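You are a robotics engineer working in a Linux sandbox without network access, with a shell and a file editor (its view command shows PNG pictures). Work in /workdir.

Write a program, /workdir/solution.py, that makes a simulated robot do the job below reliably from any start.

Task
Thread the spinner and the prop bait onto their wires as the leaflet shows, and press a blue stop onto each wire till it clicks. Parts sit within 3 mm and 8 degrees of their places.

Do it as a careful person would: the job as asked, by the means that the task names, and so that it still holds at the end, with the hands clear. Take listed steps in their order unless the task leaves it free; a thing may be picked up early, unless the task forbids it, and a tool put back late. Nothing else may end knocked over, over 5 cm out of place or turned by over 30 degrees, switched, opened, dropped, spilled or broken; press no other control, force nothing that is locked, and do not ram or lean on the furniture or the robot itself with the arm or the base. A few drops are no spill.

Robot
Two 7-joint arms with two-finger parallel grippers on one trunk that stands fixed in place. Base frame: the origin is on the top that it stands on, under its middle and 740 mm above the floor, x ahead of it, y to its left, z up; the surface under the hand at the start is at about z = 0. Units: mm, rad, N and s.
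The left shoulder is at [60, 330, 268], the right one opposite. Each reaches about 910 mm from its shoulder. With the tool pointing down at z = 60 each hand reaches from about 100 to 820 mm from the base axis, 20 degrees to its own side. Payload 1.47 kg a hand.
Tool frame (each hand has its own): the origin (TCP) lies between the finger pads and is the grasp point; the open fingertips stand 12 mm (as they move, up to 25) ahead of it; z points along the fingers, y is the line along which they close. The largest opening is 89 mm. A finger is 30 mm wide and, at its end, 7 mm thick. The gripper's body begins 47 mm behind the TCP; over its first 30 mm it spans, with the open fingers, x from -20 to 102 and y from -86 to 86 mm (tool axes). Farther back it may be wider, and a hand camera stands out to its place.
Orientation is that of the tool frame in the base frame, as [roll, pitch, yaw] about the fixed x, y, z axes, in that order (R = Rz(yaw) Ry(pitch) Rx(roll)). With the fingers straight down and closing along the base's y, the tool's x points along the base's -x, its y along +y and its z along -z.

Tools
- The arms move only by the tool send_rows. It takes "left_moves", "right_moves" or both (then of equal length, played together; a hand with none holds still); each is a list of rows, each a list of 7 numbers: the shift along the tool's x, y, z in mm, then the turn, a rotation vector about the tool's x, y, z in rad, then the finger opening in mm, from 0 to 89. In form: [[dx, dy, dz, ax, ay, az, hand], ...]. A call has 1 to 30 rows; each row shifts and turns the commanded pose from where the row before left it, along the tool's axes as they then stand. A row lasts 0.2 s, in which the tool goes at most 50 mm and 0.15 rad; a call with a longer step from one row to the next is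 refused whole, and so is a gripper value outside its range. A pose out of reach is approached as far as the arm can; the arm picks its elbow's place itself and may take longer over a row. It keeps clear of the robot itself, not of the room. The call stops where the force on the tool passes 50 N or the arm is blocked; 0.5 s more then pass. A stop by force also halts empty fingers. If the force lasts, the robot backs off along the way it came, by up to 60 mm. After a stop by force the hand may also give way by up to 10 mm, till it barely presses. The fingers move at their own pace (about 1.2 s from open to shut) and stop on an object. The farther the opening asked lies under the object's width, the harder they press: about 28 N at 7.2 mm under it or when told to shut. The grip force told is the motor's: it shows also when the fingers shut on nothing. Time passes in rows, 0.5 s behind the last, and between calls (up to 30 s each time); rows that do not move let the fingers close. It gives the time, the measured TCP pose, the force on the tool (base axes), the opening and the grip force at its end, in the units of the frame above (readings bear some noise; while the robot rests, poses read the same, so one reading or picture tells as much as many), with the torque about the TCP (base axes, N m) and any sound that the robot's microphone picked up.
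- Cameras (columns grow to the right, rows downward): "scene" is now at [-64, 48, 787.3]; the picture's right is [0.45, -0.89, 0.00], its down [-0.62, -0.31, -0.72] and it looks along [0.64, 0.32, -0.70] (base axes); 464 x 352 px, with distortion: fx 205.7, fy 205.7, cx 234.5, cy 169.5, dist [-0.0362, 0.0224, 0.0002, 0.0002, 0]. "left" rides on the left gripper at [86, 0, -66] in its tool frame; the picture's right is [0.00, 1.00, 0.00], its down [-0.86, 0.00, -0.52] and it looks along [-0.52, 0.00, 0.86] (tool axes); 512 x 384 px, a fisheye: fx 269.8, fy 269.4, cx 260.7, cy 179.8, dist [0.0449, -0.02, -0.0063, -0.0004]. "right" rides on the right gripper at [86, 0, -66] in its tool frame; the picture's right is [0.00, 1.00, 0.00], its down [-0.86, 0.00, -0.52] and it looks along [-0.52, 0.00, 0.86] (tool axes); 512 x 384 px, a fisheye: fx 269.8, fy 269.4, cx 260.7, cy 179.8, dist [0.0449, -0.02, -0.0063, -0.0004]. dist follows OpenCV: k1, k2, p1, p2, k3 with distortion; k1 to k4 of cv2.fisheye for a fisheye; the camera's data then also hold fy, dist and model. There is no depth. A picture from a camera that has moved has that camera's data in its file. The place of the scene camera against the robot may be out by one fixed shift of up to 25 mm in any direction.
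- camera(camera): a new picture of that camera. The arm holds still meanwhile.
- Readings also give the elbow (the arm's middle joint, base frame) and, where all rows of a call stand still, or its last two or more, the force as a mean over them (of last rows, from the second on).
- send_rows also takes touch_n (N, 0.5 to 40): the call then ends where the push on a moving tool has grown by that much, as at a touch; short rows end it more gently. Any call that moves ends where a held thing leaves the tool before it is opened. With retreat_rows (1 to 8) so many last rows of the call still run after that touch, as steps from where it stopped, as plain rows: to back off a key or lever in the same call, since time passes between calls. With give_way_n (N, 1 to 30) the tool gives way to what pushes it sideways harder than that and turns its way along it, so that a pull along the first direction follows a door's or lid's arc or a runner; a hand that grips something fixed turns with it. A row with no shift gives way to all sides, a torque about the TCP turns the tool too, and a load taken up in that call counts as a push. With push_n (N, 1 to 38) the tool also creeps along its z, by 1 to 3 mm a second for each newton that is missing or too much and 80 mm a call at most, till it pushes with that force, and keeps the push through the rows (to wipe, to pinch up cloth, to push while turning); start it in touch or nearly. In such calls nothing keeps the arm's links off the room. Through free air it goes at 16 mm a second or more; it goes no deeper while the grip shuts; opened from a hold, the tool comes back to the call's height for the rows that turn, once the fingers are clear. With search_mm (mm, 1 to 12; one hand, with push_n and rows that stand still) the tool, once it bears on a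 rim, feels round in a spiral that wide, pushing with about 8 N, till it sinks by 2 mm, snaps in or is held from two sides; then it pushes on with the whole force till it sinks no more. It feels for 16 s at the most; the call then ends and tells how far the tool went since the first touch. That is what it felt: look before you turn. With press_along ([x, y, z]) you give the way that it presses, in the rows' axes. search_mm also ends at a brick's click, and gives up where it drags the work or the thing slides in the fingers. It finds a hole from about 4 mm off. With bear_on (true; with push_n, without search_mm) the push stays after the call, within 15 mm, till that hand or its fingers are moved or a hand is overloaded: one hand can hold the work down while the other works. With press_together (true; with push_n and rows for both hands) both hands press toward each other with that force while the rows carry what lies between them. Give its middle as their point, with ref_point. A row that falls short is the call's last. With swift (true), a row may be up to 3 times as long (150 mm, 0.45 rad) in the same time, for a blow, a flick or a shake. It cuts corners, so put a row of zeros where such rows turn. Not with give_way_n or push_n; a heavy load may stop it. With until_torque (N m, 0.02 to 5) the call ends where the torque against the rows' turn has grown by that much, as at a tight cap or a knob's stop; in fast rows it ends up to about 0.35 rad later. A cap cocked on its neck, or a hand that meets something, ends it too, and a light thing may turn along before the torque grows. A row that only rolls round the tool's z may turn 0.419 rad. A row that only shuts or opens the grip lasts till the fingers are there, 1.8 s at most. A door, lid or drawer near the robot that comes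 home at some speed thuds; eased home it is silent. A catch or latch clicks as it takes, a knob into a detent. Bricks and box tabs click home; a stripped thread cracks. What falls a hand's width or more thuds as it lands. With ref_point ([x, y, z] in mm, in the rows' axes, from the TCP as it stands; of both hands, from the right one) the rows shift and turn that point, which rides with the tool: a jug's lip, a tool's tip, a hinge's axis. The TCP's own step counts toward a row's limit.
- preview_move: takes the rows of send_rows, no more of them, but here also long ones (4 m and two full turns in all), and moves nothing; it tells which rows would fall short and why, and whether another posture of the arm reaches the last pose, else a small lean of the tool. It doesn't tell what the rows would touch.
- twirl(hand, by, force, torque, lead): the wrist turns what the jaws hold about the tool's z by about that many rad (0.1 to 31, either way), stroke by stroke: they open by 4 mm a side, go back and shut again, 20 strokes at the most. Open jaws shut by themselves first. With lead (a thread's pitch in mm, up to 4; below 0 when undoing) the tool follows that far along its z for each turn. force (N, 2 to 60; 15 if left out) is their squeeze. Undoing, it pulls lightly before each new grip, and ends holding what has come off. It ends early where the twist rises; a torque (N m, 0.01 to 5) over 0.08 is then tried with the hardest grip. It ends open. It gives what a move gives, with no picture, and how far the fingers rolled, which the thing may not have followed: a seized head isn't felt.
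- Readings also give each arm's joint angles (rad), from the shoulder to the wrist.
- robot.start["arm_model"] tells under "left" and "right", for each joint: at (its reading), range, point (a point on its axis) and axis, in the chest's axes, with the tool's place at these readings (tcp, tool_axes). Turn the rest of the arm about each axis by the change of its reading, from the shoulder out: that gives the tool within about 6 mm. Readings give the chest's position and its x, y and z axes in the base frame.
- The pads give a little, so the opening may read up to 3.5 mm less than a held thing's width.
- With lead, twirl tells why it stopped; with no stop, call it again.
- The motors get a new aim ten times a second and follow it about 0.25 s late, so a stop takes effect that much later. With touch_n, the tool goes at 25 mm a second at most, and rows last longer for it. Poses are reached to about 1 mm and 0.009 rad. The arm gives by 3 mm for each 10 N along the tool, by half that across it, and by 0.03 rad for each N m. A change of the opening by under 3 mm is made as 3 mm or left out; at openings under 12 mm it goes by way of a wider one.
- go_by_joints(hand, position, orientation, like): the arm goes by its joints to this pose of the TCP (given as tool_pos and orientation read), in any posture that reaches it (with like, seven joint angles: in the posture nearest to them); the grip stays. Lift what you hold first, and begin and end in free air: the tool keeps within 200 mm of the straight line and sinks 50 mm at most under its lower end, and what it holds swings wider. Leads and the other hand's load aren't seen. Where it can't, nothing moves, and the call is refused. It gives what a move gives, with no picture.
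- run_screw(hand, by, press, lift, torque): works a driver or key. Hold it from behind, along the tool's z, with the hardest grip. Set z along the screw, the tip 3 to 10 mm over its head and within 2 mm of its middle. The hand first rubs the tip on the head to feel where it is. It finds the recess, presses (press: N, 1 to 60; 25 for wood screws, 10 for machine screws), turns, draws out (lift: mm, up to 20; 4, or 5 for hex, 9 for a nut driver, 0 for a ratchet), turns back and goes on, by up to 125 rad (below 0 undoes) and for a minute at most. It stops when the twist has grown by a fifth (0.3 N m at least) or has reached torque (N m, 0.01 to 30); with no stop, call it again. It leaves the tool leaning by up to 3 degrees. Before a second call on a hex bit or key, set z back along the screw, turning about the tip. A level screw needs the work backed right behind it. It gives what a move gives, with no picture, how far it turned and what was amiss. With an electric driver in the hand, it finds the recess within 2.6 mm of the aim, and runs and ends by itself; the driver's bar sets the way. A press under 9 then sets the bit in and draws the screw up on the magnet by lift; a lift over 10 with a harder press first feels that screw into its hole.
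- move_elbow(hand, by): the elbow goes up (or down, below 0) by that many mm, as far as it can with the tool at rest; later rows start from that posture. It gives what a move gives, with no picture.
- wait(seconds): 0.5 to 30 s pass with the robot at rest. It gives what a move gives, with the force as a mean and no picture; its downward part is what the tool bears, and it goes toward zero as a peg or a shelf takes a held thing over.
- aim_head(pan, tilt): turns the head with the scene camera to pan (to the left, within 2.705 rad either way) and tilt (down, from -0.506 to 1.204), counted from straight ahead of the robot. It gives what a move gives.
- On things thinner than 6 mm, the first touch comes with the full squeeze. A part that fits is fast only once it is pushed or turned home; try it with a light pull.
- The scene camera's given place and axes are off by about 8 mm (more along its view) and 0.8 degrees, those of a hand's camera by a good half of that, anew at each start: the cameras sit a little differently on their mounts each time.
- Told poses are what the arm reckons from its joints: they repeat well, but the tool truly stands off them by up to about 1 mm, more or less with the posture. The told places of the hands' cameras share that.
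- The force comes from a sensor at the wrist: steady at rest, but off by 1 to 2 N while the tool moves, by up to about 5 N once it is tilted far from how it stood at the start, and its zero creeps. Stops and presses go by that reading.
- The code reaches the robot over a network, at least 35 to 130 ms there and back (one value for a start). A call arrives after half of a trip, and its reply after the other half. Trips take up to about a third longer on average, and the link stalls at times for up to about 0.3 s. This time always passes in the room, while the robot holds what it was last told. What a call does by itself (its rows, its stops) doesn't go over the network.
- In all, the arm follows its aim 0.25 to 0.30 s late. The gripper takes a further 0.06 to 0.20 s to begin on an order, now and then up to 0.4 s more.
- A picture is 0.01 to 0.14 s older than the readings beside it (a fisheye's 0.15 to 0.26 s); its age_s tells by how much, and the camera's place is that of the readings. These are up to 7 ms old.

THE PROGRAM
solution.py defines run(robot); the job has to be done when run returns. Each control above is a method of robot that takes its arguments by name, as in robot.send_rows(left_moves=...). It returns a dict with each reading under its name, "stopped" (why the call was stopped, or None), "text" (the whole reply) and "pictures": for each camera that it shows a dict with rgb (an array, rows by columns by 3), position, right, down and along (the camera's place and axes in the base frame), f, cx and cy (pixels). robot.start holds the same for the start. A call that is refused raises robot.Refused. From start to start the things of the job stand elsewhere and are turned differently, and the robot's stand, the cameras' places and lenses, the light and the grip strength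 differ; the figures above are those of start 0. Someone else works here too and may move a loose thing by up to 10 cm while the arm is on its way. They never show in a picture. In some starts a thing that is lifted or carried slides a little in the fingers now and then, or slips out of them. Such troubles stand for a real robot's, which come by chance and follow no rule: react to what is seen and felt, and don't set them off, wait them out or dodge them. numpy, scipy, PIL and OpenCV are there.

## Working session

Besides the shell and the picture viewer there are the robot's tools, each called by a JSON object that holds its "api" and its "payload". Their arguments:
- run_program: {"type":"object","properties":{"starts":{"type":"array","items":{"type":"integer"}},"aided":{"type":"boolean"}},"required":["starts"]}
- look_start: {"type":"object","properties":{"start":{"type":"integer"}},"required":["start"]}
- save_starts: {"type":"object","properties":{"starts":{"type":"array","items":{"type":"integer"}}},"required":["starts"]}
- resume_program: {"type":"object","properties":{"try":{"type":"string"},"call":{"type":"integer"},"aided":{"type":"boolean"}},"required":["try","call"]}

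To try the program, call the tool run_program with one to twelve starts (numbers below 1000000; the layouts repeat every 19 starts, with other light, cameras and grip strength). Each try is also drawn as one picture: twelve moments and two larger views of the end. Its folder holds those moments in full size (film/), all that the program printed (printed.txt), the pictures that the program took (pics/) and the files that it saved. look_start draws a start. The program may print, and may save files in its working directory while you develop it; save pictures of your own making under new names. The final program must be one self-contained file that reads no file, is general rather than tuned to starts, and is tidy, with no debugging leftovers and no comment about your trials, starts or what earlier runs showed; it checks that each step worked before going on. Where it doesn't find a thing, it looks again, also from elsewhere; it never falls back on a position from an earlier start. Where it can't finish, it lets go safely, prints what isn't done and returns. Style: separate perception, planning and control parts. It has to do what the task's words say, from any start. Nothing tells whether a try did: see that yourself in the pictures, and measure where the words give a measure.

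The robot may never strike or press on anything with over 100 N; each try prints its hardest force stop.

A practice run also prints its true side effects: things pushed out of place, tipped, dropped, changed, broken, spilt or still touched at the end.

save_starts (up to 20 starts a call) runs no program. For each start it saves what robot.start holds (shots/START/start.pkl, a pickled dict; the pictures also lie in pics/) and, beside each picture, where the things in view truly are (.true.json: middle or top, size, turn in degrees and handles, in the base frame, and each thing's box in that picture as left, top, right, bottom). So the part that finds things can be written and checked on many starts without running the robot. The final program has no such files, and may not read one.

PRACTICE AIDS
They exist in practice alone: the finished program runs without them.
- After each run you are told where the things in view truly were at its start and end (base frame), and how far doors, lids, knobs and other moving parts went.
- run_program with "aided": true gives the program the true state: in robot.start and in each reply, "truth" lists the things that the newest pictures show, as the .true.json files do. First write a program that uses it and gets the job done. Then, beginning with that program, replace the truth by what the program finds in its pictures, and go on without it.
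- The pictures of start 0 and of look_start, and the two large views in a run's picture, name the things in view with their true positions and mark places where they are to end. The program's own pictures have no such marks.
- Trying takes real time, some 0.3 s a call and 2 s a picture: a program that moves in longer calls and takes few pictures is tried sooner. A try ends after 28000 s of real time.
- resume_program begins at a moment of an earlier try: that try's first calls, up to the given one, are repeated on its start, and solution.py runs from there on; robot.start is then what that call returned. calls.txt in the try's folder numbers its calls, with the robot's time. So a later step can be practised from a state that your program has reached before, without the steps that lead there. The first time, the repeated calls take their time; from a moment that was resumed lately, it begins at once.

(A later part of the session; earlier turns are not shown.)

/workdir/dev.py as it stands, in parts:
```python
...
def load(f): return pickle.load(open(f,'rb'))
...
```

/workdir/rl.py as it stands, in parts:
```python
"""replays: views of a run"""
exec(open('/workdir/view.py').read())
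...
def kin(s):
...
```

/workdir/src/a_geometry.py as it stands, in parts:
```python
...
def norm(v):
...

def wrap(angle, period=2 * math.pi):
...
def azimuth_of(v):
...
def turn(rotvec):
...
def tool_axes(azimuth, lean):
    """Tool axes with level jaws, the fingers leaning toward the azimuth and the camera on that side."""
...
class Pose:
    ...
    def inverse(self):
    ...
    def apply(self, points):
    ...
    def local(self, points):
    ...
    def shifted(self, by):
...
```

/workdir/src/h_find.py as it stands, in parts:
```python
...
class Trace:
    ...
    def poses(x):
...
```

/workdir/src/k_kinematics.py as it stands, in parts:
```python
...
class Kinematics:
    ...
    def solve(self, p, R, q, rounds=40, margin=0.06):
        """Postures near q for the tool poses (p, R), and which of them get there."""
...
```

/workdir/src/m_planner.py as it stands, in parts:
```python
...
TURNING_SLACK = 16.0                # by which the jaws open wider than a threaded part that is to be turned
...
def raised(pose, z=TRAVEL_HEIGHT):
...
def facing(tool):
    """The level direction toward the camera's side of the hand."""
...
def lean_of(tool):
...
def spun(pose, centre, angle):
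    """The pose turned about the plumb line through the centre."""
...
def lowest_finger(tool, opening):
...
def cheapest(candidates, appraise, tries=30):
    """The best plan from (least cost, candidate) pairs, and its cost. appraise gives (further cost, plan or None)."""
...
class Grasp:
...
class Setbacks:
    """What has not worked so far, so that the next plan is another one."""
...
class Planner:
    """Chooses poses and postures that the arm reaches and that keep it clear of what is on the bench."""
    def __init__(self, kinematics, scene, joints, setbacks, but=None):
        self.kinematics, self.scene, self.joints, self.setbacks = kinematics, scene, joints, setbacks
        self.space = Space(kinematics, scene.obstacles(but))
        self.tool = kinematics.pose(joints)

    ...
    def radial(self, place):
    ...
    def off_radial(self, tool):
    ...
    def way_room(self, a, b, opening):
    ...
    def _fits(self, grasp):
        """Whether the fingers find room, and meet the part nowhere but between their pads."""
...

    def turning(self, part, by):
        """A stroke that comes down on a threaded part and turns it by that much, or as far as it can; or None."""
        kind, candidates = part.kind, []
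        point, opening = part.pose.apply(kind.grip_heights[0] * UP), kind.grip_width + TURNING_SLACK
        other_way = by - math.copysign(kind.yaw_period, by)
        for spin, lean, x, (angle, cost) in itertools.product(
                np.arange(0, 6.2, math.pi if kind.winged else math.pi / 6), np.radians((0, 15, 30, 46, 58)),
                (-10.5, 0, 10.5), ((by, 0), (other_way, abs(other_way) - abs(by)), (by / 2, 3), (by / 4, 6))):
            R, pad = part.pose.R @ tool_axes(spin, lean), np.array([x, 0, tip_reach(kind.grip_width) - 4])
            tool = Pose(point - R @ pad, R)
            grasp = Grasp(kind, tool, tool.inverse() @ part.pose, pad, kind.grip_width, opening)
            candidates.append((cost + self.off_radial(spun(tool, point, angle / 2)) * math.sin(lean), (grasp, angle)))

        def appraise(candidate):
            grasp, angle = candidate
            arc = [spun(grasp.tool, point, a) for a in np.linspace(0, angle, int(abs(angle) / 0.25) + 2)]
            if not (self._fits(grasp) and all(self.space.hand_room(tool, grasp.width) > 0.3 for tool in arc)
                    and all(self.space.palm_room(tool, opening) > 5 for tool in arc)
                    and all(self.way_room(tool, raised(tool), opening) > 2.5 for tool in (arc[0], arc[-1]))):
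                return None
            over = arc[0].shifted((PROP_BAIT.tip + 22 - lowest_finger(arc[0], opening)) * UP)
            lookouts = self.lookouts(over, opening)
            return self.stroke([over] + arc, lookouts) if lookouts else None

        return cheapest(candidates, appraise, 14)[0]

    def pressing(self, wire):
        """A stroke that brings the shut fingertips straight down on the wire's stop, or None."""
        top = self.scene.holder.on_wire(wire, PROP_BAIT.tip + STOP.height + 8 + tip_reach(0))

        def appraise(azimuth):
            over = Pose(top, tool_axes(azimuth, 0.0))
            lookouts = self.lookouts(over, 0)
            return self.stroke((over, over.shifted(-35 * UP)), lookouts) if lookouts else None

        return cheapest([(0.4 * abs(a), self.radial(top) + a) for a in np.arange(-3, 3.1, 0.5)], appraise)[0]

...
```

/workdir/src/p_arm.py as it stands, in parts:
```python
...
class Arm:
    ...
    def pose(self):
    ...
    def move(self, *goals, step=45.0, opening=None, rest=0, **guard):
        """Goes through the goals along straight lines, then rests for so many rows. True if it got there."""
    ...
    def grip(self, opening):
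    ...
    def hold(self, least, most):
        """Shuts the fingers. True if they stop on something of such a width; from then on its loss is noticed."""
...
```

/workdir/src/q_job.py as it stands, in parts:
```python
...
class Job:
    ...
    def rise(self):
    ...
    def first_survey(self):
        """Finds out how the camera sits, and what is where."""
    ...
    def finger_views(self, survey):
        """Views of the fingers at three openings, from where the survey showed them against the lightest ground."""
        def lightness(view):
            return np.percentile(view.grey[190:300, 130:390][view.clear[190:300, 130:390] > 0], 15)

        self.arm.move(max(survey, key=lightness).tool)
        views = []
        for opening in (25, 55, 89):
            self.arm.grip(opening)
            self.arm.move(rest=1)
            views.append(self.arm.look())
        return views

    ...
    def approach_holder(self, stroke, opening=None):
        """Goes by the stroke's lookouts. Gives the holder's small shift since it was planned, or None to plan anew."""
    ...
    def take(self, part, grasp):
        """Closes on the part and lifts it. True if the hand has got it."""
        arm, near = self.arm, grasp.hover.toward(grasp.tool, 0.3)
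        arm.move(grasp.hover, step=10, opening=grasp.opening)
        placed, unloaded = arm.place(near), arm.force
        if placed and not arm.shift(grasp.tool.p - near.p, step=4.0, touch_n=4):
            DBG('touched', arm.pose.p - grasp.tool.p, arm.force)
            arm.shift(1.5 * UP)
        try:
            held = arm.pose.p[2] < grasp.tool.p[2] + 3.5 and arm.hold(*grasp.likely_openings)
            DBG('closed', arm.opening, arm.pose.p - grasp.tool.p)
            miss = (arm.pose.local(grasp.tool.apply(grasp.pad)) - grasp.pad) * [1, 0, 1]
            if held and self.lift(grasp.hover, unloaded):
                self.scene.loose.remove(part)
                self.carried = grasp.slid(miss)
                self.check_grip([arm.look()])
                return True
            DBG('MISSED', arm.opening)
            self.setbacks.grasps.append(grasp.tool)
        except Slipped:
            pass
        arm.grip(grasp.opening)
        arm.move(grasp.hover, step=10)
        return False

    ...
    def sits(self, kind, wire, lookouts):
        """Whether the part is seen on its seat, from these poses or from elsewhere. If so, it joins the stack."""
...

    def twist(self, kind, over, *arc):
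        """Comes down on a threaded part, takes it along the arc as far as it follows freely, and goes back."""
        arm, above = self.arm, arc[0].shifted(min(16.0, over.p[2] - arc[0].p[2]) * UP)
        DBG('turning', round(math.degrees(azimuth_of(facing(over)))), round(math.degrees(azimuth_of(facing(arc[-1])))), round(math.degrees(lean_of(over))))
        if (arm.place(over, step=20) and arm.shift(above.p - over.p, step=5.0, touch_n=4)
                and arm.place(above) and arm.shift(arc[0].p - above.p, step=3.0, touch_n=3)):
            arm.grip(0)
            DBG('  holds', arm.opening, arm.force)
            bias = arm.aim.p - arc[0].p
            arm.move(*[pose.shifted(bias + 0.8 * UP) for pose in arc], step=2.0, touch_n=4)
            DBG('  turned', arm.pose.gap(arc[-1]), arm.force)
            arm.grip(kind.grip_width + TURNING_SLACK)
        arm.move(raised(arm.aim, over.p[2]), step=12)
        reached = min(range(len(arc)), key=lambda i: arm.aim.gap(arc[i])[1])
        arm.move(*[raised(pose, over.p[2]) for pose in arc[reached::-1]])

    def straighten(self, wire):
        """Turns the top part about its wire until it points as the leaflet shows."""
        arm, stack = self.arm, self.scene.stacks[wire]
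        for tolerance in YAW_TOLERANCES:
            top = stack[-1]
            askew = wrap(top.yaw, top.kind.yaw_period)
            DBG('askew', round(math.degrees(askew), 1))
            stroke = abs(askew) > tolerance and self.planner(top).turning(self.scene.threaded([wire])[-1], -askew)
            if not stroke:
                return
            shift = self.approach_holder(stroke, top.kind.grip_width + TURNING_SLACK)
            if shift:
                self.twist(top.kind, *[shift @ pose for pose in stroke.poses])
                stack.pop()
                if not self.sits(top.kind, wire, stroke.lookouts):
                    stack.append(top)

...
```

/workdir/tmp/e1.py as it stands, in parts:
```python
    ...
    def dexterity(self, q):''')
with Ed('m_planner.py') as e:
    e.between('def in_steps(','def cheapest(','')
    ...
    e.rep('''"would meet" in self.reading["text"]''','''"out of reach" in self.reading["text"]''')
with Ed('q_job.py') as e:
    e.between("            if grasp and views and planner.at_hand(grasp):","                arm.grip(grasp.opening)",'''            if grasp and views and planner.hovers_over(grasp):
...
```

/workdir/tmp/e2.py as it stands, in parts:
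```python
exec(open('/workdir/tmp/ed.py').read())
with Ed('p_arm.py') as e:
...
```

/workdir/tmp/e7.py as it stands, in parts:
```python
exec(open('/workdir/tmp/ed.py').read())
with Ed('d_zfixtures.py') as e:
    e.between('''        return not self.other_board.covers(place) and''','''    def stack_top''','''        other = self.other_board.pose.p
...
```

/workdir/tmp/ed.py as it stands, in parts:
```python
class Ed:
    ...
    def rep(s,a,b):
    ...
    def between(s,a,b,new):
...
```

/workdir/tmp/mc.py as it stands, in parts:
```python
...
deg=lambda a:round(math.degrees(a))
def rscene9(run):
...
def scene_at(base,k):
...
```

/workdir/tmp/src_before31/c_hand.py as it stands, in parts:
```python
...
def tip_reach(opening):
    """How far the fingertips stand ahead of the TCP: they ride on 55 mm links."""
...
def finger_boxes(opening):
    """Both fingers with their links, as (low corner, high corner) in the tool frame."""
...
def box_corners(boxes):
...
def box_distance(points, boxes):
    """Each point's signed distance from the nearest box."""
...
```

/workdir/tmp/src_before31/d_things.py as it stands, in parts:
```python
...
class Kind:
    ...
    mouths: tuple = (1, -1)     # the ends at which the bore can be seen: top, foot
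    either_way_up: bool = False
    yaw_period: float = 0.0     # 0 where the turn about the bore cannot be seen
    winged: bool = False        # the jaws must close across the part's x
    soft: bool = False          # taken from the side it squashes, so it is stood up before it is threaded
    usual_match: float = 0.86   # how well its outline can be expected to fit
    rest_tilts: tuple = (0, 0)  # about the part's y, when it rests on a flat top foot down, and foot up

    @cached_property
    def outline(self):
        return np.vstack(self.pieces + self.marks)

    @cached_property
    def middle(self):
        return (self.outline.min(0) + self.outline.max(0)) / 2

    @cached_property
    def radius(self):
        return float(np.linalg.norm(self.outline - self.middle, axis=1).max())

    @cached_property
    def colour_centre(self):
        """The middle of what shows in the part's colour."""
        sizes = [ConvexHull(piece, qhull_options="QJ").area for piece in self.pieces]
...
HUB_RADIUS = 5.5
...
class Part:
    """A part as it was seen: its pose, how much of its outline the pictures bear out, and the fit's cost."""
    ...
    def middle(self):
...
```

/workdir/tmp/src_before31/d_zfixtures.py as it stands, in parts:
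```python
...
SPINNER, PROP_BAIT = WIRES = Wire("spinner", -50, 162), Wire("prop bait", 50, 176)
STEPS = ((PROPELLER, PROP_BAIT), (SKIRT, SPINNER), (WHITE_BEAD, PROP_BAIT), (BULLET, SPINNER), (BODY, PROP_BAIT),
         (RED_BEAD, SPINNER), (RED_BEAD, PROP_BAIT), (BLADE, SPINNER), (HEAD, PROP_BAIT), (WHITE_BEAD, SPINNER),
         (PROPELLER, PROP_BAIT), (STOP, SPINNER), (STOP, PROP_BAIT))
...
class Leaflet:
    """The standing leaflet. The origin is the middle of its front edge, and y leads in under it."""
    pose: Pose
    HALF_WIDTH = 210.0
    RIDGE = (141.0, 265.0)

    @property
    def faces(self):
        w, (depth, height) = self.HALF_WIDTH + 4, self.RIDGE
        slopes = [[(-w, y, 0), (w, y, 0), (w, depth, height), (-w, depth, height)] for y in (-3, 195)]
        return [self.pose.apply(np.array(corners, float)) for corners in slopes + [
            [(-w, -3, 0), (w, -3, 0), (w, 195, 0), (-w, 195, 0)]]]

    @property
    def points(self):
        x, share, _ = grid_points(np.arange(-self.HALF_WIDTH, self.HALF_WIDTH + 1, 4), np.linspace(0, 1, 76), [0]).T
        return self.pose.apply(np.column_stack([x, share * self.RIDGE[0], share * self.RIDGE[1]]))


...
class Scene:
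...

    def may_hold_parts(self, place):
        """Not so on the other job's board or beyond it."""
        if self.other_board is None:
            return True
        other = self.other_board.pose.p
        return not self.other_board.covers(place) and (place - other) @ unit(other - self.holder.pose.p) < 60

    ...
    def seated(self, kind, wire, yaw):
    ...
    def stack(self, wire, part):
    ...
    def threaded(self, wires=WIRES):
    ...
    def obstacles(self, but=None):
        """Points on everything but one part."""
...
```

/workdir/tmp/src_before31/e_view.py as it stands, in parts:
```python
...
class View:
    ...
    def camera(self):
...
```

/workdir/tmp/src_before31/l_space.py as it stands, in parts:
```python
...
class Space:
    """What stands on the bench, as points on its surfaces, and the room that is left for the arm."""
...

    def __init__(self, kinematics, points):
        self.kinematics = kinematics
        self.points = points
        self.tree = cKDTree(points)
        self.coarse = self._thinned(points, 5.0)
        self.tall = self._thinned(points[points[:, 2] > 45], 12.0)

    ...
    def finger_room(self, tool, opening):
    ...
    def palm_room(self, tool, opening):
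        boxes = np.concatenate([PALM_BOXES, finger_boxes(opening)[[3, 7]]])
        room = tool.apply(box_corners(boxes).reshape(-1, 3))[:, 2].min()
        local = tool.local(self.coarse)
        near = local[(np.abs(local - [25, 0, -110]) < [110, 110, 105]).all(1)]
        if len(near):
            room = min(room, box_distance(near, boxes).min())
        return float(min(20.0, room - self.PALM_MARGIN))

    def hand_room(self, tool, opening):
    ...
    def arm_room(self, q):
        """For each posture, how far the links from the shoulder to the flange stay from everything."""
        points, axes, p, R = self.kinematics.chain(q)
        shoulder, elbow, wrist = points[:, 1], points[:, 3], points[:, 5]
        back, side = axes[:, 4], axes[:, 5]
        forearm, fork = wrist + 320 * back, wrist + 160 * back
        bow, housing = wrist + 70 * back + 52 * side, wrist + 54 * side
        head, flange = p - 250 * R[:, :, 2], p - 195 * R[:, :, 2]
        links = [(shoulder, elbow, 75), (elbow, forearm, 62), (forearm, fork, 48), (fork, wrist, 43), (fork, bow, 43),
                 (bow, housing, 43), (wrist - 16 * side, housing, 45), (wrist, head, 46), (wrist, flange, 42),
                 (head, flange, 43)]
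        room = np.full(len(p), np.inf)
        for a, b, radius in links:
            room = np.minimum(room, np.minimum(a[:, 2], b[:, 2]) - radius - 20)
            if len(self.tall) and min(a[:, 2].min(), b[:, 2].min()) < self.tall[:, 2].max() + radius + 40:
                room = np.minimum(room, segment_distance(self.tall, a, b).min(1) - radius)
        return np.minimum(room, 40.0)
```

```bash
cd /workdir && cat > tmp/EXP <<'EOF'
def _main(robot):
    arm=Arm(robot,'left'); un=arm.force; print(arm.hold(10,17),arm.opening,arm.force-un)
    start=arm.aim; c=start.apply([-11.3,0,21.2]); m0=np.array(arm.reading['left_moment'])
    def about(pose,rv): R=turn(rv); return Pose(c+R@(pose.p-c),R@pose.R)
    def free():
        arm.move(start.shifted(6*UP),rest=2); print('  lifted',arm.force-un,arm.opening); return (arm.force-un)[2]>-2
    for name,axis,a in (('twist',UP,0.25),('roll',facing(start),0.12),('pitch',start.R[:,1],0.25),('twist',UP,0.5),('roll',facing(start),0.25)):
        for s in (1,-1):
            arm.move(about(start,s*a*axis).shifted(3*UP),rest=2); print(name,s*a,arm.force-un,arm.opening,(np.array(arm.reading['left_moment'])-m0)*1000)
        if free(): break
    arm.move(start.shifted(6*UP),rest=2); print(arm.force-un,arm.opening)
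EOF
```

```text
(no output)
```

{"api": "resume_program", "payload": {"try": "031_start24", "call": 227, "aided": true}}

```text
start 24: the program ran to its end; ended at 419 s after 17 calls; force stops 0; side effects: wire red13 is still touched; picture: runs/033_start24/film.png
truly, at the start (base frame, mm): wire holder middle [590.0, 292.0, 88.0], turned -32.0 degrees; lure skirt middle [569.0, 438.0, 21.0], turned -130.0 degrees; bullet weight middle [541.0, 517.0, 14.0], turned 86.0 degrees; red bead middle [322.0, 199.0, 7.0], turned 114.0 degrees; spinner blade middle [750.0, 478.0, 18.0], turned -80.0 degrees; white bead middle [460.0, 334.0, 7.0], turned -92.0 degrees; lure propeller middle [415.0, 250.0, 26.0], turned -135.0 degrees; striped lure body middle [470.0, 383.0, 24.0], turned 38.0 degrees; red bead middle [736.0, 433.0, 24.0], turned -62.0 degrees; lure head middle [844.0, 425.0, 13.0], turned 56.0 degrees; lure propeller middle [460.0, 205.0, 26.0], turned -135.0 degrees; wire stop middle [638.0, 628.0, 19.0], turned -116.0 degrees; wire stop middle [476.0, 73.0, 7.0], turned -7.0 degrees; blue t-shirt middle [241.0, 24.0, 30.0], its own corners (two of the hem, then the upper outer ends) [[345.0, 79.0, 3.0], [204.0, 67.0, 2.0], [205.0, 47.0, 14.0], [321.0, -2.0, 1.0]], the middle of its top edge [176.0, -1.0, 5.0], 19% lying open; lure parts board middle [438.0, 226.0, 14.0], turned -135.0 degrees; lure parts board middle [681.0, 519.0, 21.0], turned -129.0 degrees
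truly, at the end (base frame, mm): wire holder middle [597.0, 286.0, 88.0], turned -30.0 degrees; lure skirt middle [554.0, 311.0, 61.0], turned -114.0 degrees; bullet weight middle [554.0, 311.0, 96.0], turned 70.0 degrees; red bead middle [322.0, 199.0, 7.0], turned 114.0 degrees; spinner blade middle [751.0, 478.0, 21.0], turned -85.0 degrees; white bead middle [460.0, 334.0, 7.0], turned -92.0 degrees; lure propeller middle [415.0, 250.0, 26.0], turned -135.0 degrees; white bead middle [640.0, 261.0, 59.0], turned -59.0 degrees; striped lure body middle [640.0, 261.0, 90.0], turned 4.0 degrees; red bead middle [736.0, 433.0, 29.0], turned -64.0 degrees; lure head middle [844.0, 425.0, 13.0], turned 56.0 degrees; lure propeller middle [640.0, 261.0, 46.0], turned -165.0 degrees; wire stop middle [641.0, 630.0, 19.0], turned -117.0 degrees; wire stop middle [476.0, 73.0, 7.0], turned -7.0 degrees; lure parts board middle [684.0, 521.0, 23.0], turned -131.0 degrees; short spacer middle [878.0, 602.0, 24.0], turned -135.0 degrees
True 13.3 [-0.3  0.1 -0.1]
twist 0.25 [-0.3  1.4 -5.7] 12.9 [  10.   10. -290.]
twist -0.25 [ 0.2  0.1 -5.7] 12.9 [  10.    0. -210.]
  lifted [ 0.4 -1.7 -5.6] 12.9
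roll 0.12 [ 0.  -0.5 -5.4] 12.9 [-90.  50. -60.]
roll -0.12 [-0.5 -0.4 -5.7] 12.9 [  0. -10. -50.]
  lifted [ 0.5 -1.6 -5.5] 12.9
pitch 0.25 [-1.4  1.2 -5.7] 12.9 [-10. 120. -20.]
pitch -0.25 [-0.3 -1.7 -4.8] 13.3 [-60. -30. -30.]
  lifted [-1.1  0.9 -5.8] 13.3
twist 0.5 [ 0.6 -0.2 -5.6] 12.9 [ -60.  -40. -240.]
twist -0.5 [ 0.8 -1.3 -5.4] 12.9 [ -30.  -30. -190.]
  lifted [-0.2 -1.4 -5.4] 12.9
roll 0.25 [-0.2 -1.1 -5.6] 12.9 [-100.  -10.  -60.]
roll -0.25 [-0.5  0.6 -4.3] 12.9 [60. 30.  0.]
  lifted [ 0.8 -2.1 -5.9] 13.3
[ 0.2 -1.8 -5.4] 13.3
```

```bash
cd /workdir && cat > tmp/EXP <<'EOF'
def _main(robot):
    arm=Arm(robot,'left'); un=arm.force; start=arm.aim
    def where():
        r=robot.camera(camera='left'); return [(t['name'][:9],np.round(t['centre'],1).tolist(),t.get('tilt')) for t in r['truth'] if t['name'] in('red bead','lure parts board') and t['centre'][0]>600]
    print(where())
    for k in range(4):
        print(arm.hold(10,17),arm.opening,arm.force-un,where())
        arm.move(start.shifted(6*UP),rest=2); print('  lifted',arm.force-un,arm.opening,where())
        if (arm.force-un)[2]>-2: break
        arm.move(start,step=4); print('  back',arm.force-un,where())
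        arm.grip(17); print('  open',arm.opening,where())
EOF
```

```text
(no output)
```

{"api": "resume_program", "payload": {"try": "031_start24", "call": 227, "aided": true}}

```text
start 24: the program ran to its end; ended at 401 s after 13 calls; force stops 0; side effects: wire red13 is still touched; picture: runs/034_start24/film.png
truly, at the start (base frame, mm): wire holder middle [590.0, 292.0, 88.0], turned -32.0 degrees; lure skirt middle [569.0, 438.0, 21.0], turned -130.0 degrees; bullet weight middle [541.0, 517.0, 14.0], turned 86.0 degrees; red bead middle [322.0, 199.0, 7.0], turned 114.0 degrees; spinner blade middle [750.0, 478.0, 18.0], turned -80.0 degrees; white bead middle [460.0, 334.0, 7.0], turned -92.0 degrees; lure propeller middle [415.0, 250.0, 26.0], turned -135.0 degrees; striped lure body middle [470.0, 383.0, 24.0], turned 38.0 degrees; red bead middle [736.0, 433.0, 24.0], turned -62.0 degrees; lure head middle [844.0, 425.0, 13.0], turned 56.0 degrees; lure propeller middle [460.0, 205.0, 26.0], turned -135.0 degrees; wire stop middle [638.0, 628.0, 19.0], turned -116.0 degrees; wire stop middle [476.0, 73.0, 7.0], turned -7.0 degrees; blue t-shirt middle [241.0, 24.0, 30.0], its own corners (two of the hem, then the upper outer ends) [[345.0, 79.0, 3.0], [204.0, 67.0, 2.0], [205.0, 47.0, 14.0], [321.0, -2.0, 1.0]], the middle of its top edge [176.0, -1.0, 5.0], 19% lying open; lure parts board middle [438.0, 226.0, 14.0], turned -135.0 degrees; lure parts board middle [681.0, 519.0, 21.0], turned -129.0 degrees
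truly, at the end (base frame, mm): wire holder middle [590.0, 292.0, 88.0], turned -32.0 degrees; lure skirt middle [548.0, 318.0, 61.0], turned -116.0 degrees; bullet weight middle [548.0, 318.0, 96.0], turned 69.0 degrees; red bead middle [322.0, 199.0, 7.0], turned 114.0 degrees; spinner blade middle [749.0, 480.0, 18.0], turned -83.0 degrees; white bead middle [460.0, 334.0, 7.0], turned -92.0 degrees; lure propeller middle [415.0, 250.0, 26.0], turned -135.0 degrees; white bead middle [633.0, 266.0, 59.0], turned -60.0 degrees; striped lure body middle [633.0, 266.0, 90.0], turned 3.0 degrees; red bead middle [733.0, 432.0, 24.0], turned -64.0 degrees; lure head middle [844.0, 425.0, 13.0], turned 56.0 degrees; lure propeller middle [633.0, 266.0, 46.0], turned -166.0 degrees; wire stop middle [637.0, 629.0, 19.0], turned -116.0 degrees; wire stop middle [476.0, 73.0, 7.0], turned -7.0 degrees; lure parts board middle [682.0, 520.0, 21.0], turned -129.0 degrees; short spacer middle [878.0, 602.0, 24.0], turned -135.0 degrees
[('red bead', [736.0, 433.0, 24.0], 0), ('lure part', [681.0, 519.0, 21.0], 0)]
True 13.3 [-0.3  0.1 -0.1] [('red bead', [736.0, 432.0, 24.0], 1), ('lure part', [681.0, 519.0, 21.0], 0)]
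  lifted [-1.  -0.1 -5.8] 13.3 [('red bead', [736.0, 433.0, 29.0], 1), ('lure part', [681.0, 519.0, 24.0], 1)]
  back [-0.8 -0.3 -3.1] [('red bead', [737.0, 433.0, 24.0], 1), ('lure part', [682.0, 519.0, 21.0], 0)]
  open 17.5 [('red bead', [734.0, 429.0, 19.0], 0), ('lure part', [682.0, 519.0, 21.0], 0)]
True 12.9 [ 0.7 -3.4  0.9] [('red bead', [735.0, 431.0, 19.0], 1), ('lure part', [682.0, 520.0, 21.0], 0)]
  lifted [-0.3 -2.8 -0.1] 12.9 [('red bead', [733.0, 432.0, 24.0], 1), ('lure part', [682.0, 520.0, 21.0], 0)]
```

```bash
cd /workdir && cat > tmp/e3.py <<'EOF'
exec(open('/workdir/tmp/ed.py').read())
with Ed('d_zfixtures.py') as e:
    e.rep('''    HALF_WIDTH = 210.0
''','''    HALF_WIDTH = 210.0
    DEPTH = 195.0
''')
    e.rep("for y in (-3, 195)]","for y in (-3, self.DEPTH)]")
    e.rep("[(-w, -3, 0), (w, -3, 0), (w, 195, 0), (-w, 195, 0)]","[(-w, -3, 0), (w, -3, 0), (w, self.DEPTH, 0), (-w, self.DEPTH, 0)]")
    e.rep('''    def may_hold_parts(self, place):''','''    def wall_room(self, places):
        """How far places lie in front of the leaflet's back, behind which the bench ends at a wall."""
        return Leaflet.DEPTH - self.leaflet.pose.local(places)[:, 1] if self.leaflet else np.full(len(places), np.inf)

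    def may_hold_parts(self, place):''')
with Ed('l_space.py') as e:
    e.rep('''    def __init__(self, kinematics, points):
        self.kinematics = kinematics
        self.points = points
''','''    def __init__(self, kinematics, scene, but):
        self.kinematics, self.wall_room = kinematics, scene.wall_room
        self.points = points = scene.obstacles(but)
''')
    e.rep('''        room = tool.apply(box_corners(boxes).reshape(-1, 3))[:, 2].min()
''','''        corners = tool.apply(box_corners(boxes).reshape(-1, 3))
        room = min(corners[:, 2].min(), self.wall_room(np.vstack([corners, tool.apply([0, 0, 40])])).min())
''')
    e.rep("room = np.minimum(room, np.minimum(a[:, 2], b[:, 2]) - radius - 20)",
          "room = np.minimum(room, np.min([a[:, 2] - 20, b[:, 2] - 20, self.wall_room(a), self.wall_room(b)], 0) - radius)")
with Ed('m_planner.py') as e:
    e.rep("Space(kinematics, scene.obstacles(but))","Space(kinematics, scene, but)")
    e.between("    def turning(self, part, by):","    def pressing(self, wire):",'''    def _round_wire(self, arc, opening):
        """A stroke that comes down to an arc of poses round a wire, from which the hand can rise again; or None."""
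        if not (all(self.space.palm_room(tool, opening) > 5 for tool in arc)
                and all(self.way_room(tool, raised(tool), opening) > 2.5 for tool in (arc[0], arc[-1]))):
            return None
        over = arc[0].shifted((PROP_BAIT.tip + 22 - lowest_finger(arc[0], opening)) * UP)
        lookouts = self.lookouts(over, opening)
        return self.stroke([over] + arc, lookouts) if lookouts else None

    def turning(self, part, by):
        """A stroke that takes a threaded part between the jaws and turns it by that much or a part of it; or None."""
        kind, candidates = part.kind, []
        point, opening = part.pose.apply(kind.grip_heights[0] * UP), kind.grip_width + TURNING_SLACK
        other_way = by - math.copysign(kind.yaw_period, by)
        for spin, lean, x, (angle, cost) in itertools.product(
                np.arange(0, 6.2, math.pi if kind.winged else math.pi / 6), np.radians((0, 15, 30, 46, 58)),
                (-10.5, 0, 10.5), ((by, 0), (other_way, abs(other_way) - abs(by)), (by / 2, 3), (by / 4, 6))):
            R, pad = part.pose.R @ tool_axes(spin, lean), np.array([x, 0, tip_reach(kind.grip_width) - 4])
            tool = Pose(point - R @ pad, R)
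            grasp = Grasp(kind, tool, tool.inverse() @ part.pose, pad, kind.grip_width, opening)
            candidates.append((cost + self.off_radial(spun(tool, point, angle / 2)) * math.sin(lean), (grasp, angle)))

        def appraise(candidate):
            grasp, angle = candidate
            arc = [spun(grasp.tool, point, a) for a in np.linspace(0, angle, int(abs(angle) / 0.25) + 2)]
            free = self._fits(grasp) and all(self.space.hand_room(tool, grasp.width) > 0.3 for tool in arc)
            return self._round_wire(arc, opening) if free else None

        return cheapest(candidates, appraise, 14)[0]

    @staticmethod
    def _behind_wing(part, point, R, sense, gap):
        """The pose in which the shut fingertips, going round the wire, come this near a wing's point; or None."""
        places = np.array([turn(-sense * lag * UP) @ (point - part.pose.p) for lag in np.arange(1.4, 0, -0.02)])
        places += part.pose.p - R @ [-10, 0, tip_reach(0) - 7]
        distances = box_distance((part.skin - places[:, None]) @ R, finger_boxes(0)[[0, 1, 4, 5]])
        first = np.argmax(distances.min(1) < gap)
        on_wing = norm((part.skin[distances[first].argmin()] - part.pose.p)[:2]) > 2 * HUB_RADIUS
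        return Pose(places[first], R) if first and on_wing else None

    def nudging(self, part, by):
        """A stroke in which the shut fingertips push a threaded part round by a wing, by that much; or None."""
        turns = [(0.0, 4.0)] + [(angle, 0.0) for angle in np.linspace(0, by, int(abs(by) / 0.3) + 2)] + [(by, 3.0)]

        def appraise(candidate):
            (R, point), arc = candidate, []
            for angle, gap in turns:
                turned = Part(part.kind, spun(part.pose, part.pose.p, angle))
                arc.append(self._behind_wing(turned, turned.pose.apply(point), R, np.sign(by), gap))
                if arc[-1] is None or self.space.hand_room(arc[-1], 0) < 1.5:
                    return None
            clear = min(box_distance(arc[0].shifted(z * UP).local(part.skin), finger_boxes(0)).min() for z in (6, 12, 20))
            return self._round_wire(arc, 0) if clear > 2.5 else None

        return cheapest([(0.5 * lean + abs(a) * (0.2 + math.sin(lean)), (tool_axes(self.radial(part.middle) + a, lean), point))
                         for a in np.arange(-12, 12) * math.pi / 12 for lean in np.radians((0, 20, 35, 46, 58))
                         for point in part.kind.wing_points], appraise, 14)[0]

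''')
with Ed('d_things.py') as e:
    e.rep('''    @cached_property
    def skin(self):
        """Points about 2 mm''','''    @cached_property
    def wing_points(self):
        """Where each wing is widest."""
        return [0.35 * wing[12] + 0.65 * wing[0] for wing in self.pieces[1:]]

    @cached_property
    def skin(self):
        """Points about 2 mm''')
with Ed('q_job.py') as e:
    e.rep('''            DBG('MISSED', arm.opening)
''','''            DBG('MISSED', arm.opening)
            if held:
                arm.grip(arm.opening + 4)       # a part that springs free is still caged by the fingers
''')
    e.rep('''    def twist(self, kind, over, *arc):
        """Comes down on a threaded part, takes it along the arc as far as it follows freely, and goes back."""''',
'''    def twist(self, opening, over, *arc):
        """Comes down at a threaded part, takes it along the arc as far as it follows freely, and goes back."""''')
    e.rep("            arm.grip(kind.grip_width + TURNING_SLACK)\n","            arm.grip(opening)\n")
    e.between("            stroke = abs(askew) > tolerance and","                stack.pop()",'''            if abs(askew) < tolerance:
                return
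            planner, part = self.planner(top), self.scene.threaded([wire])[-1]
            opening, stroke = 0.0, planner.nudging(part, -askew)
            if not stroke:
                opening, stroke = top.kind.grip_width + TURNING_SLACK, planner.turning(part, -askew)
            DBG('nudge' if opening == 0 else 'twist', bool(stroke))
            shift = stroke and self.approach_holder(stroke, opening)
            if shift:
                self.twist(opening, *[shift @ pose for pose in stroke.poses])
''')
    e.rep("        arm, stack = self.arm, self.scene.stacks[wire]\n","        stack = self.scene.stacks[wire]\n")
EOF
python3 tmp/e3.py; cat > tmp/t65.py <<'EOF'
exec(open('/workdir/tmp/mc.py').read().split("if __name__")[0])
for run in sys.argv[1:]:
    s=int(run.split('start')[1]); K=kin(s); q=np.array(load(f'shots/{s%19}/start.pkl')['left_joint angles']); q=K.solve(raised(K.pose(q)).p,K.pose(q).R,q)[0][0]; base=rscene9(run)
    print(run,deg(base.holder.yaw))
    for k,asks in ((0,(15,-15,45,-45,85)),(7,(15,-60,170)),(10,(15,-80))):
        out=[]
        for a in asks:
            sc=scene_at(base,k); kind,wire=STEPS[k]; sc.stack(wire,sc.seated(kind,wire,sc.holder.yaw+math.radians(a))); P=Planner(K,sc,q,Setbacks(),sc.stacks[wire][-1]); t=time.time()
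            st=P.nudging(sc.threaded([wire])[-1],-math.radians(a))
            out.append(f'{a}: '+(f'az {deg(azimuth_of(facing(st.poses[0])))} lean {deg(lean_of(st.poses[0]))}' if st else 'NONE')+f' ({time.time()-t:.0f}s)')
        print('  ',k,' | '.join(out),flush=True)
EOF
(python3 tmp/t65.py 031_start5 031_start25 031_start28 031_start22 > tmp/o1.txt 2>&1 & python3 tmp/t65.py 031_start38 031_start35 031_start40 031_start36 > tmp/o2.txt 2>&1; wait); cat tmp/o1.txt tmp/o2.txt
```

```text
031_start5 -32
   0 15: NONE (4s) | -15: NONE (4s) | 45: NONE (4s) | -45: NONE (4s) | 85: NONE (4s)
   7 15: az 43 lean 0 (1s) | -60: NONE (3s) | 170: NONE (3s)
   10 15: az 39 lean 0 (1s) | -80: az 39 lean 0 (2s)
031_start25 -13
   0 15: NONE (4s) | -15: NONE (4s) | 45: NONE (4s) | -45: NONE (4s) | 85: NONE (4s)
   7 15: az 76 lean 0 (1s) | -60: NONE (3s) | 170: NONE (3s)
   10 15: az 43 lean 0 (1s) | -80: az 43 lean 0 (2s)
031_start28 -13
   0 15: NONE (4s) | -15: NONE (4s) | 45: NONE (4s) | -45: NONE (4s) | 85: NONE (4s)
   7 15: az 91 lean 0 (1s) | -60: NONE (3s) | 170: NONE (2s)
   10 15: az -77 lean 0 (1s) | -80: az 43 lean 0 (2s)
031_start22 171
   0 15: NONE (4s) | -15: NONE (4s) | 45: NONE (4s) | -45: NONE (4s) | 85: NONE (4s)
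   7 15: az -86 lean 0 (1s) | -60: NONE (3s) | 170: NONE (3s)
   10 15: az 52 lean 0 (1s) | -80: az 52 lean 0 (2s)
031_start38 -133
   0 15: NONE (4s) | -15: NONE (4s) | 45: NONE (4s) | -45: NONE (4s) | 85: NONE (3s)
   7 15: NONE (3s) | -60: NONE (3s) | 170: NONE (3s)
   10 15: az -22 lean 0 (1s) | -80: az 113 lean 0 (2s)
031_start35 125
   0 15: NONE (4s) | -15: NONE (4s) | 45: NONE (4s) | -45: NONE (4s) | 85: NONE (4s)
   7 15: az -131 lean 0 (1s) | -60: NONE (3s) | 170: NONE (3s)
   10 15: az 12 lean 0 (1s) | -80: az 12 lean 0 (2s)
031_start40 -109
   0 15: NONE (4s) | -15: NONE (4s) | 45: NONE (3s) | -45: NONE (3s) | 85: NONE (3s)
   7 15: az -13 lean 0 (1s) | -60: NONE (3s) | 170: NONE (2s)
   10 15: az -7 lean 0 (0s) | -80: az 128 lean 0 (2s)
031_start36 44
   0 15: NONE (4s) | -15: NONE (3s) | 45: NONE (3s) | -45: NONE (4s) | 85: NONE (3s)
   7 15: az 136 lean 0 (1s) | -60: NONE (2s) | 170: NONE (2s)
   10 15: az -24 lean 0 (1s) | -80: az 111 lean 0 (2s)
```

```bash
cd /workdir && cat > tmp/t66.py <<'EOF'
exec(open('/workdir/tmp/mc.py').read().split("if __name__")[0])
run='031_start25'
s=int(run.split('start')[1]); K=kin(s); q=np.array(load(f'shots/{s%19}/start.pkl')['left_joint angles']); q=K.solve(raised(K.pose(q)).p,K.pose(q).R,q)[0][0]; base=rscene9(run)
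for k,a,leans in ((0,15,(46,58)),(7,-60,(0,))):
    sc=scene_at(base,k); kind,wire=STEPS[k]; sc.stack(wire,sc.seated(kind,wire,sc.holder.yaw+math.radians(a))); P=Planner(K,sc,q,Setbacks(),sc.stacks[wire][-1]); part=sc.threaded([wire])[-1]; by=-math.radians(a)
    for lean in leans:
      for az in range(0,360,30):
        for point in kind.wing_points:
            R=tool_axes(sc.holder.yaw+math.radians(az),math.radians(lean)); out=[]
            for angle,gap in ((0,4),(0,0),(by,0)):
                turned=Part(kind,spun(part.pose,part.pose.p,angle)); T=P._behind_wing(turned,turned.pose.apply(point),R,np.sign(by),gap)
                out.append(T and (round(P.space.finger_room(T,0),1),round(P.space.palm_room(T,0),1),round(P.way_room(T,raised(T),0),1)))
                if gap and T: out.append(round(min(box_distance(T.shifted(z*UP).local(part.skin),finger_boxes(0)).min() for z in (6,12,20)),1))
            print(k,lean,az,point[0].round(),out)
EOF
python3 tmp/t66.py | sed 's/np.float64//g'
```

```text
0 46 0 19.0 [None, None, None]
0 46 0 -19.0 [None, None, (4.6, -39.7, -39.7)]
0 46 30 19.0 [None, None, None]
0 46 30 -19.0 [None, (4.6, -4.4, -4.4), None]
0 46 60 19.0 [None, None, None]
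0 46 60 -19.0 [None, None, None]
0 46 90 19.0 [None, (-4.4, -5.8, -5.8), None]
0 46 90 -19.0 [None, None, None]
0 46 120 19.0 [None, None, (-1.8, -4.7, -4.7)]
0 46 120 -19.0 [None, None, (2.6, -5.4, -5.4)]
0 46 150 19.0 [None, None, None]
0 46 150 -19.0 [None, (4.4, -3.6, -3.6), (5.5, -2.5, -2.5)]
0 46 180 19.0 [None, None, (4.6, -4.4, -4.4)]
0 46 180 -19.0 [None, None, None]
0 46 210 19.0 [None, (4.6, -4.4, -4.4), None]
0 46 210 -19.0 [None, None, None]
0 46 240 19.0 [None, None, None]
0 46 240 -19.0 [None, None, None]
0 46 270 19.0 [None, None, None]
0 46 270 -19.0 [None, (-4.4, -5.8, -5.8), None]
0 46 300 19.0 [None, None, (2.6, -5.4, -5.4)]
0 46 300 -19.0 [None, None, (-1.8, -4.7, -4.7)]
0 46 330 19.0 [None, (4.4, -3.6, -3.6), (5.5, -2.5, -2.5)]
0 46 330 -19.0 [None, None, None]
0 58 0 19.0 [None, None, None]
0 58 0 -19.0 [None, None, (4.3, -29.7, -30.3)]
0 58 30 19.0 [None, None, None]
0 58 30 -19.0 [None, (5.2, 5.7, 5.1), (-0.1, -3.2, -3.2)]
0 58 60 19.0 [None, None, None]
0 58 60 -19.0 [None, (0.7, 20.0, 0.7), (0.8, 20.0, 0.8)]
0 58 90 19.0 [None, None, None]
0 58 90 -19.0 [None, (0.4, 10.7, 0.4), (5.1, 15.8, 5.1)]
0 58 120 19.0 [None, None, (0.7, -14.4, -14.4)]
0 58 120 -19.0 [None, (5.0, -18.6, -18.6), (4.0, -16.2, -16.2)]
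0 58 150 19.0 [None, None, None]
0 58 150 -19.0 [None, (5.1, -20.9, -20.9), None]
0 58 180 19.0 [None, None, (4.3, -13.6, -13.6)]
0 58 180 -19.0 [None, None, None]
0 58 210 19.0 [None, (5.2, 16.0, 5.1), (-0.1, 17.9, -0.2)]
0 58 210 -19.0 [None, None, None]
0 58 240 19.0 [None, (0.7, 20.0, 0.7), (0.8, 20.0, 0.8)]
0 58 240 -19.0 [None, None, None]
0 58 270 19.0 [None, (0.4, 20.0, 0.4), (5.1, 19.2, 5.1)]
0 58 270 -19.0 [None, None, None]
0 58 300 19.0 [None, (5.0, 15.8, 5.0), (4.0, 13.0, 4.0)]
0 58 300 -19.0 [None, None, (0.7, -4.6, -4.6)]
0 58 330 19.0 [None, (5.1, 9.1, 5.1), None]
0 58 330 -19.0 [None, None, None]
7 0 0 24.0 [None, None, None]
7 0 30 24.0 [None, None, None]
7 0 60 24.0 [None, None, None]
7 0 90 24.0 [None, None, None]
7 0 120 24.0 [None, (-8.8, -1.9, -8.8), None]
7 0 150 24.0 [(-1.3, -1.9, -1.9), (3.8), (-6.2, -1.9, -6.2), None]
7 0 180 24.0 [(7.1, 3.9, 3.9), (3.7), (3.1, -0.2, -0.2), (-8.8, -1.9, -8.8)]
7 0 210 24.0 [(9.6, 13.8, 9.6), (3.8), (8.6, 10.1, 8.6), (-6.2, -1.9, -6.2)]
7 0 240 24.0 [(11.8, 17.0, 11.8), (3.8), (11.6, 16.8, 11.6), (3.1, -0.2, -0.2)]
7 0 270 24.0 [None, (8.8, 11.6, 8.8), (8.7, 10.1, 8.7)]
7 0 300 24.0 [None, None, (11.6, 16.8, 11.6)]
7 0 330 24.0 [None, None, (8.8, 11.6, 8.8)]
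```

```bash
cd /workdir && cat > tmp/e4.py <<'EOF'
exec(open('/workdir/tmp/ed.py').read())
with Ed('m_planner.py') as e:
    e.between("    @staticmethod\n    def _behind_wing(","    def pressing(self, wire):",'''    @staticmethod
    def _behind_wing(part, point, R, pad, sense, gap):
        """The pose in which the shut fingertips, backed round the wire from a wing's point, clear it so far; or None."""
        places = [spun(Pose(point, R), part.pose.p, -sense * lag).p - R @ pad for lag in np.arange(0, 1.4, 0.02)]
        distances = box_distance((part.skin - np.array(places)[:, None]) @ R, finger_boxes(0)[[0, 1, 4, 5]])
        first = np.argmax(distances.min(1) > gap)
        on_wing = norm((part.skin[distances[first].argmin()] - part.pose.p)[:2]) > 2 * HUB_RADIUS
        return Pose(places[first], R) if first and on_wing else None

    def nudging(self, part, by):
        """A stroke in which the shut fingertips push a threaded part round by a wing, by that much; or None."""
        turns = [(0.0, 3.5)] + [(angle, 0.0) for angle in np.linspace(0, by, int(abs(by) / 0.3) + 2)] + [(by, 2.0)]

        def appraise(candidate):
            (point, R, pad), arc = candidate, []
            for angle, gap in turns:
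                turned = Part(part.kind, spun(part.pose, part.pose.p, angle))
                arc.append(self._behind_wing(turned, turned.pose.apply(point), R, pad, np.sign(by), gap))
                if arc[-1] is None or self.space.hand_room(arc[-1], 0) < 1.5:
                    return None
            clear = min(box_distance(arc[0].shifted(z * UP).local(part.skin), finger_boxes(0)).min() for z in (6, 12, 20))
            return self._round_wire(arc, 0) if clear > 2.5 else None

        candidates = []
        for point, swing, lean, x in itertools.product(
                part.kind.wing_points, np.arange(-8, 9) * math.pi / 12, np.radians((0, 30, 52, 62)), (-10, 0, 10)):
            R, pad = tool_axes(self.radial(part.middle) + swing, lean), np.array([x, 0, tip_reach(0) - 6])
            candidates.append((0.5 * lean + abs(swing) * (0.2 + math.sin(lean)), (point, R, pad)))
        return cheapest(candidates, appraise, 14)[0]

''')
with Ed('d_things.py') as e:
    e.rep('''        """Where each wing is widest."""
        return [0.35 * wing[12] + 0.65 * wing[0] for wing in self.pieces[1:]]''','''        """A point well out on each wing."""
        return [0.22 * wing[12] + 0.78 * wing[0] for wing in self.pieces[1:]]''')
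EOF
python3 tmp/e4.py; (python3 tmp/t65.py 031_start5 031_start25 031_start28 031_start22 > tmp/o1.txt 2>&1 & python3 tmp/t65.py 031_start38 031_start35 031_start40 031_start36 > tmp/o2.txt 2>&1; wait); cat tmp/o1.txt tmp/o2.txt
```

```text
031_start5 -32
   0 15: az 9 lean 52 (5s) | -15: az 24 lean 62 (6s) | 45: az 24 lean 52 (5s) | -45: az 24 lean 62 (7s) | 85: az 69 lean 52 (7s)
   7 15: az -2 lean 0 (1s) | -60: az 72 lean 0 (3s) | 170: az -30 lean 52 (17s)
   10 15: az -6 lean 0 (1s) | -80: az 9 lean 0 (2s)
031_start25 -13
   0 15: az 28 lean 62 (6s) | -15: az 28 lean 62 (6s) | 45: az 43 lean 52 (6s) | -45: az 28 lean 62 (7s) | 85: az -62 lean 62 (7s)
   7 15: az 16 lean 0 (1s) | -60: az 74 lean 0 (3s) | 170: NONE (14s)
   10 15: az 13 lean 0 (1s) | -80: az 28 lean 0 (2s)
031_start28 -13
   0 15: az 43 lean 52 (5s) | -15: az 28 lean 62 (6s) | 45: az 43 lean 52 (6s) | -45: az 28 lean 62 (7s) | 85: az -62 lean 62 (6s)
   7 15: az 16 lean 0 (1s) | -60: az 74 lean 0 (3s) | 170: NONE (13s)
   10 15: az 13 lean 0 (1s) | -80: az 28 lean 0 (2s)
031_start22 171
   0 15: az 22 lean 52 (3s) | -15: az -23 lean 52 (4s) | 45: az 52 lean 52 (5s) | -45: az -38 lean 62 (6s) | 85: az -38 lean 62 (7s)
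   7 15: az 19 lean 0 (1s) | -60: az 96 lean 0 (2s) | 170: NONE (9s)
   10 15: az 22 lean 0 (1s) | -80: az 22 lean 0 (2s)
031_start38 -133
   0 15: az -22 lean 62 (4s) | -15: az -7 lean 52 (3s) | 45: az -7 lean 62 (4s) | -45: az -7 lean 52 (3s) | 85: az -7 lean 62 (5s)
   7 15: az 119 lean 0 (3s) | -60: az -29 lean 30 (4s) | 170: NONE (15s)
   10 15: az -7 lean 0 (1s) | -80: az -22 lean 0 (1s)
031_start35 125
   0 15: az 12 lean 52 (3s) | -15: az 12 lean 62 (4s) | 45: az 12 lean 52 (3s) | -45: az 12 lean 62 (5s) | 85: az 42 lean 62 (6s)
   7 15: az 4 lean 0 (1s) | -60: az 49 lean 0 (4s) | 170: NONE (7s)
   10 15: az 12 lean 0 (1s) | -80: az 12 lean 0 (1s)
031_start40 -109
   0 15: az -22 lean 52 (4s) | -15: az -7 lean 52 (3s) | 45: az -7 lean 52 (3s) | -45: az -7 lean 52 (4s) | 85: az -7 lean 52 (3s)
   7 15: az -13 lean 0 (1s) | -60: az -12 lean 0 (3s) | 170: NONE (15s)
   10 15: az -7 lean 0 (1s) | -80: az -7 lean 0 (1s)
031_start36 44
   0 15: az -9 lean 62 (3s) | -15: az -9 lean 52 (4s) | 45: az -9 lean 62 (4s) | -45: az -9 lean 62 (4s) | 85: az -24 lean 62 (5s)
   7 15: az -44 lean 0 (1s) | -60: az -31 lean 0 (5s) | 170: NONE (11s)
   10 15: az 6 lean 0 (1s) | -80: az -24 lean 0 (1s)
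```

```bash
cd /workdir && cat > tmp/NUDGE <<'EOF'
def _nudge(robot,n,turns):
    global find_scene
    job=Job(robot); job.steps_left=list(STEPS[n+1:]); fs0=find_scene; kind,wire=STEPS[n]
    def fs(*a):
        sc=fs0(*a)
        for k,w in STEPS[:n]: sc.stack(w,sc.seated(k,w,sc.holder.yaw))
        return sc
    find_scene=fs; job.first_survey(); print('sits',job.sits(kind,wire,()))
    def truth():
        z=job.scene.stacks[wire][-1].middle[2]; T=STATE['truth']; h=[t for t in T if t['name']=='wire holder'][0]
        t=[t for t in T if t['name'].endswith(kind.name) and abs(t['centre'][2]-z)<5 and norm(np.subtract(t['centre'],h['centre'])[:2])<70][0]
        return round(math.degrees(wrap(math.radians(t['turn']-h['turn']),kind.yaw_period))),round(math.degrees(wrap(job.scene.stacks[wire][-1].yaw,kind.yaw_period))),h['centre'][:2]
    twist=job.twist
    for by in turns:
        if by:
            top=job.scene.stacks[wire][-1]; st=job.planner(top).nudging(job.scene.threaded([wire])[-1],math.radians(by)); shift=st and job.approach_holder(st,0)
            if not shift: print('no nudge',by); continue
            job.twist(0,*[shift@p for p in st.poses]); job.scene.stacks[wire].pop(); job.sits(kind,wire,st.lookouts)
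        a=truth(); n0=sum('turning' in l for l in LOG); job.straighten(wire); print('by',by,a,'->',truth(),'strokes',sum('turning' in l for l in LOG)-n0)
    job.rise()
EOF
python3 -c "
import pickle
V=pickle.load(open('/workdir/runs/031_start5/views.pkl','rb')); print(V[12]['truth'][:2])"; (cat tmp/NUDGE; echo "def _main(robot): _nudge(robot,0,(0,-30,20,-12,60))") > tmp/EXP
```

```text
[{'name': 'wire holder', 'centre': [590.0, 292.0, 88.0], 'size': [180.0, 80.0, 176.0], 'yaw': -32.0, 'tilt': 0, 'foot_top_z': [0.0, 176.0]}, {'name': 'lure skirt', 'centre': [569.0, 438.0, 21.0], 'size': [26.0, 23.0, 42.0], 'yaw': -130.0, 'tilt': 0, 'foot_top_z': [0.0, 42.0]}]
```

```bash
cd /workdir && sed -i "s/t\['turn'\]-h\['turn'\]/t['yaw']-h['yaw']/" tmp/NUDGE && (cat tmp/NUDGE; echo "def _main(robot): _nudge(robot,0,(0,-30,20,-12,60))") > tmp/EXP
```

```text
(no output)
```

{"api": "resume_program", "payload": {"try": "031_start5", "call": 67, "aided": true}}

```text
start 5: the program ran to its end; ended at 725 s after 334 calls; force stops 0; side effects: none; picture: runs/035_start5/film.png
truly, at the start (base frame, mm): wire holder middle [590.0, 292.0, 88.0], turned -32.0 degrees; lure skirt middle [569.0, 438.0, 21.0], turned -130.0 degrees; bullet weight middle [541.0, 517.0, 14.0], turned 86.0 degrees; red bead middle [322.0, 199.0, 7.0], turned 114.0 degrees; spinner blade middle [750.0, 478.0, 18.0], turned -80.0 degrees; white bead middle [460.0, 334.0, 7.0], turned -92.0 degrees; lure propeller middle [415.0, 250.0, 26.0], turned -135.0 degrees; white bead middle [712.0, 300.0, 7.0], turned -74.0 degrees; striped lure body middle [470.0, 383.0, 24.0], turned 38.0 degrees; red bead middle [736.0, 432.0, 24.0], turned -62.0 degrees; lure head middle [844.0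, 425.0, 13.0], turned 56.0 degrees; lure propeller middle [460.0, 205.0, 26.0], turned -135.0 degrees; wire stop middle [638.0, 628.0, 19.0], turned -116.0 degrees; wire stop middle [476.0, 73.0, 7.0], turned -7.0 degrees; lure parts board middle [438.0, 226.0, 14.0], turned -135.0 degrees; blue t-shirt middle [241.0, 24.0, 30.0], its own corners (two of the hem, then the upper outer ends) [[345.0, 79.0, 3.0], [204.0, 67.0, 2.0], [205.0, 47.0, 14.0], [321.0, -2.0, 1.0]], the middle of its top edge [176.0, -1.0, 5.0], 19% lying open
truly, at the end (base frame, mm): wire holder middle [591.0, 292.0, 88.0], turned -32.0 degrees; lure skirt middle [569.0, 438.0, 21.0], turned -130.0 degrees; bullet weight middle [541.0, 517.0, 14.0], turned 86.0 degrees; red bead middle [322.0, 199.0, 7.0], turned 114.0 degrees; spinner blade middle [750.0, 478.0, 18.0], turned -80.0 degrees; white bead middle [460.0, 334.0, 7.0], turned -92.0 degrees; lure propeller middle [415.0, 250.0, 26.0], turned -135.0 degrees; white bead middle [712.0, 300.0, 7.0], turned -74.0 degrees; striped lure body middle [470.0, 383.0, 24.0], turned 38.0 degrees; red bead middle [736.0, 432.0, 24.0], turned -62.0 degrees; lure head middle [844.0, 425.0, 13.0], turned 56.0 degrees; lure propeller middle [633.0, 266.0, 46.0], turned 155.0 degrees; wire stop middle [638.0, 628.0, 19.0], turned -116.0 degrees; wire stop middle [476.0, 73.0, 7.0], turned -7.0 degrees; leaflet middle [777.0, 163.0, 133.0], turned -135.0 degrees; lure parts board middle [438.0, 226.0, 14.0], turned -135.0 degrees
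sits True
by 0 (44, 44, [591.0, 292.0]) -> (-6, -6, [591.0, 292.0]) strokes 1
by -30 (-34, -33, [591.0, 292.0]) -> (-4, -3, [591.0, 292.0]) strokes 2
by 20 (13, 13, [591.0, 292.0]) -> (-4, -5, [591.0, 292.0]) strokes 1
by -12 (-12, -12, [591.0, 292.0]) -> (-7, -6, [591.0, 292.0]) strokes 1
by 60 (48, 48, [591.0, 292.0]) -> (7, 8, [591.0, 292.0]) strokes 5
```

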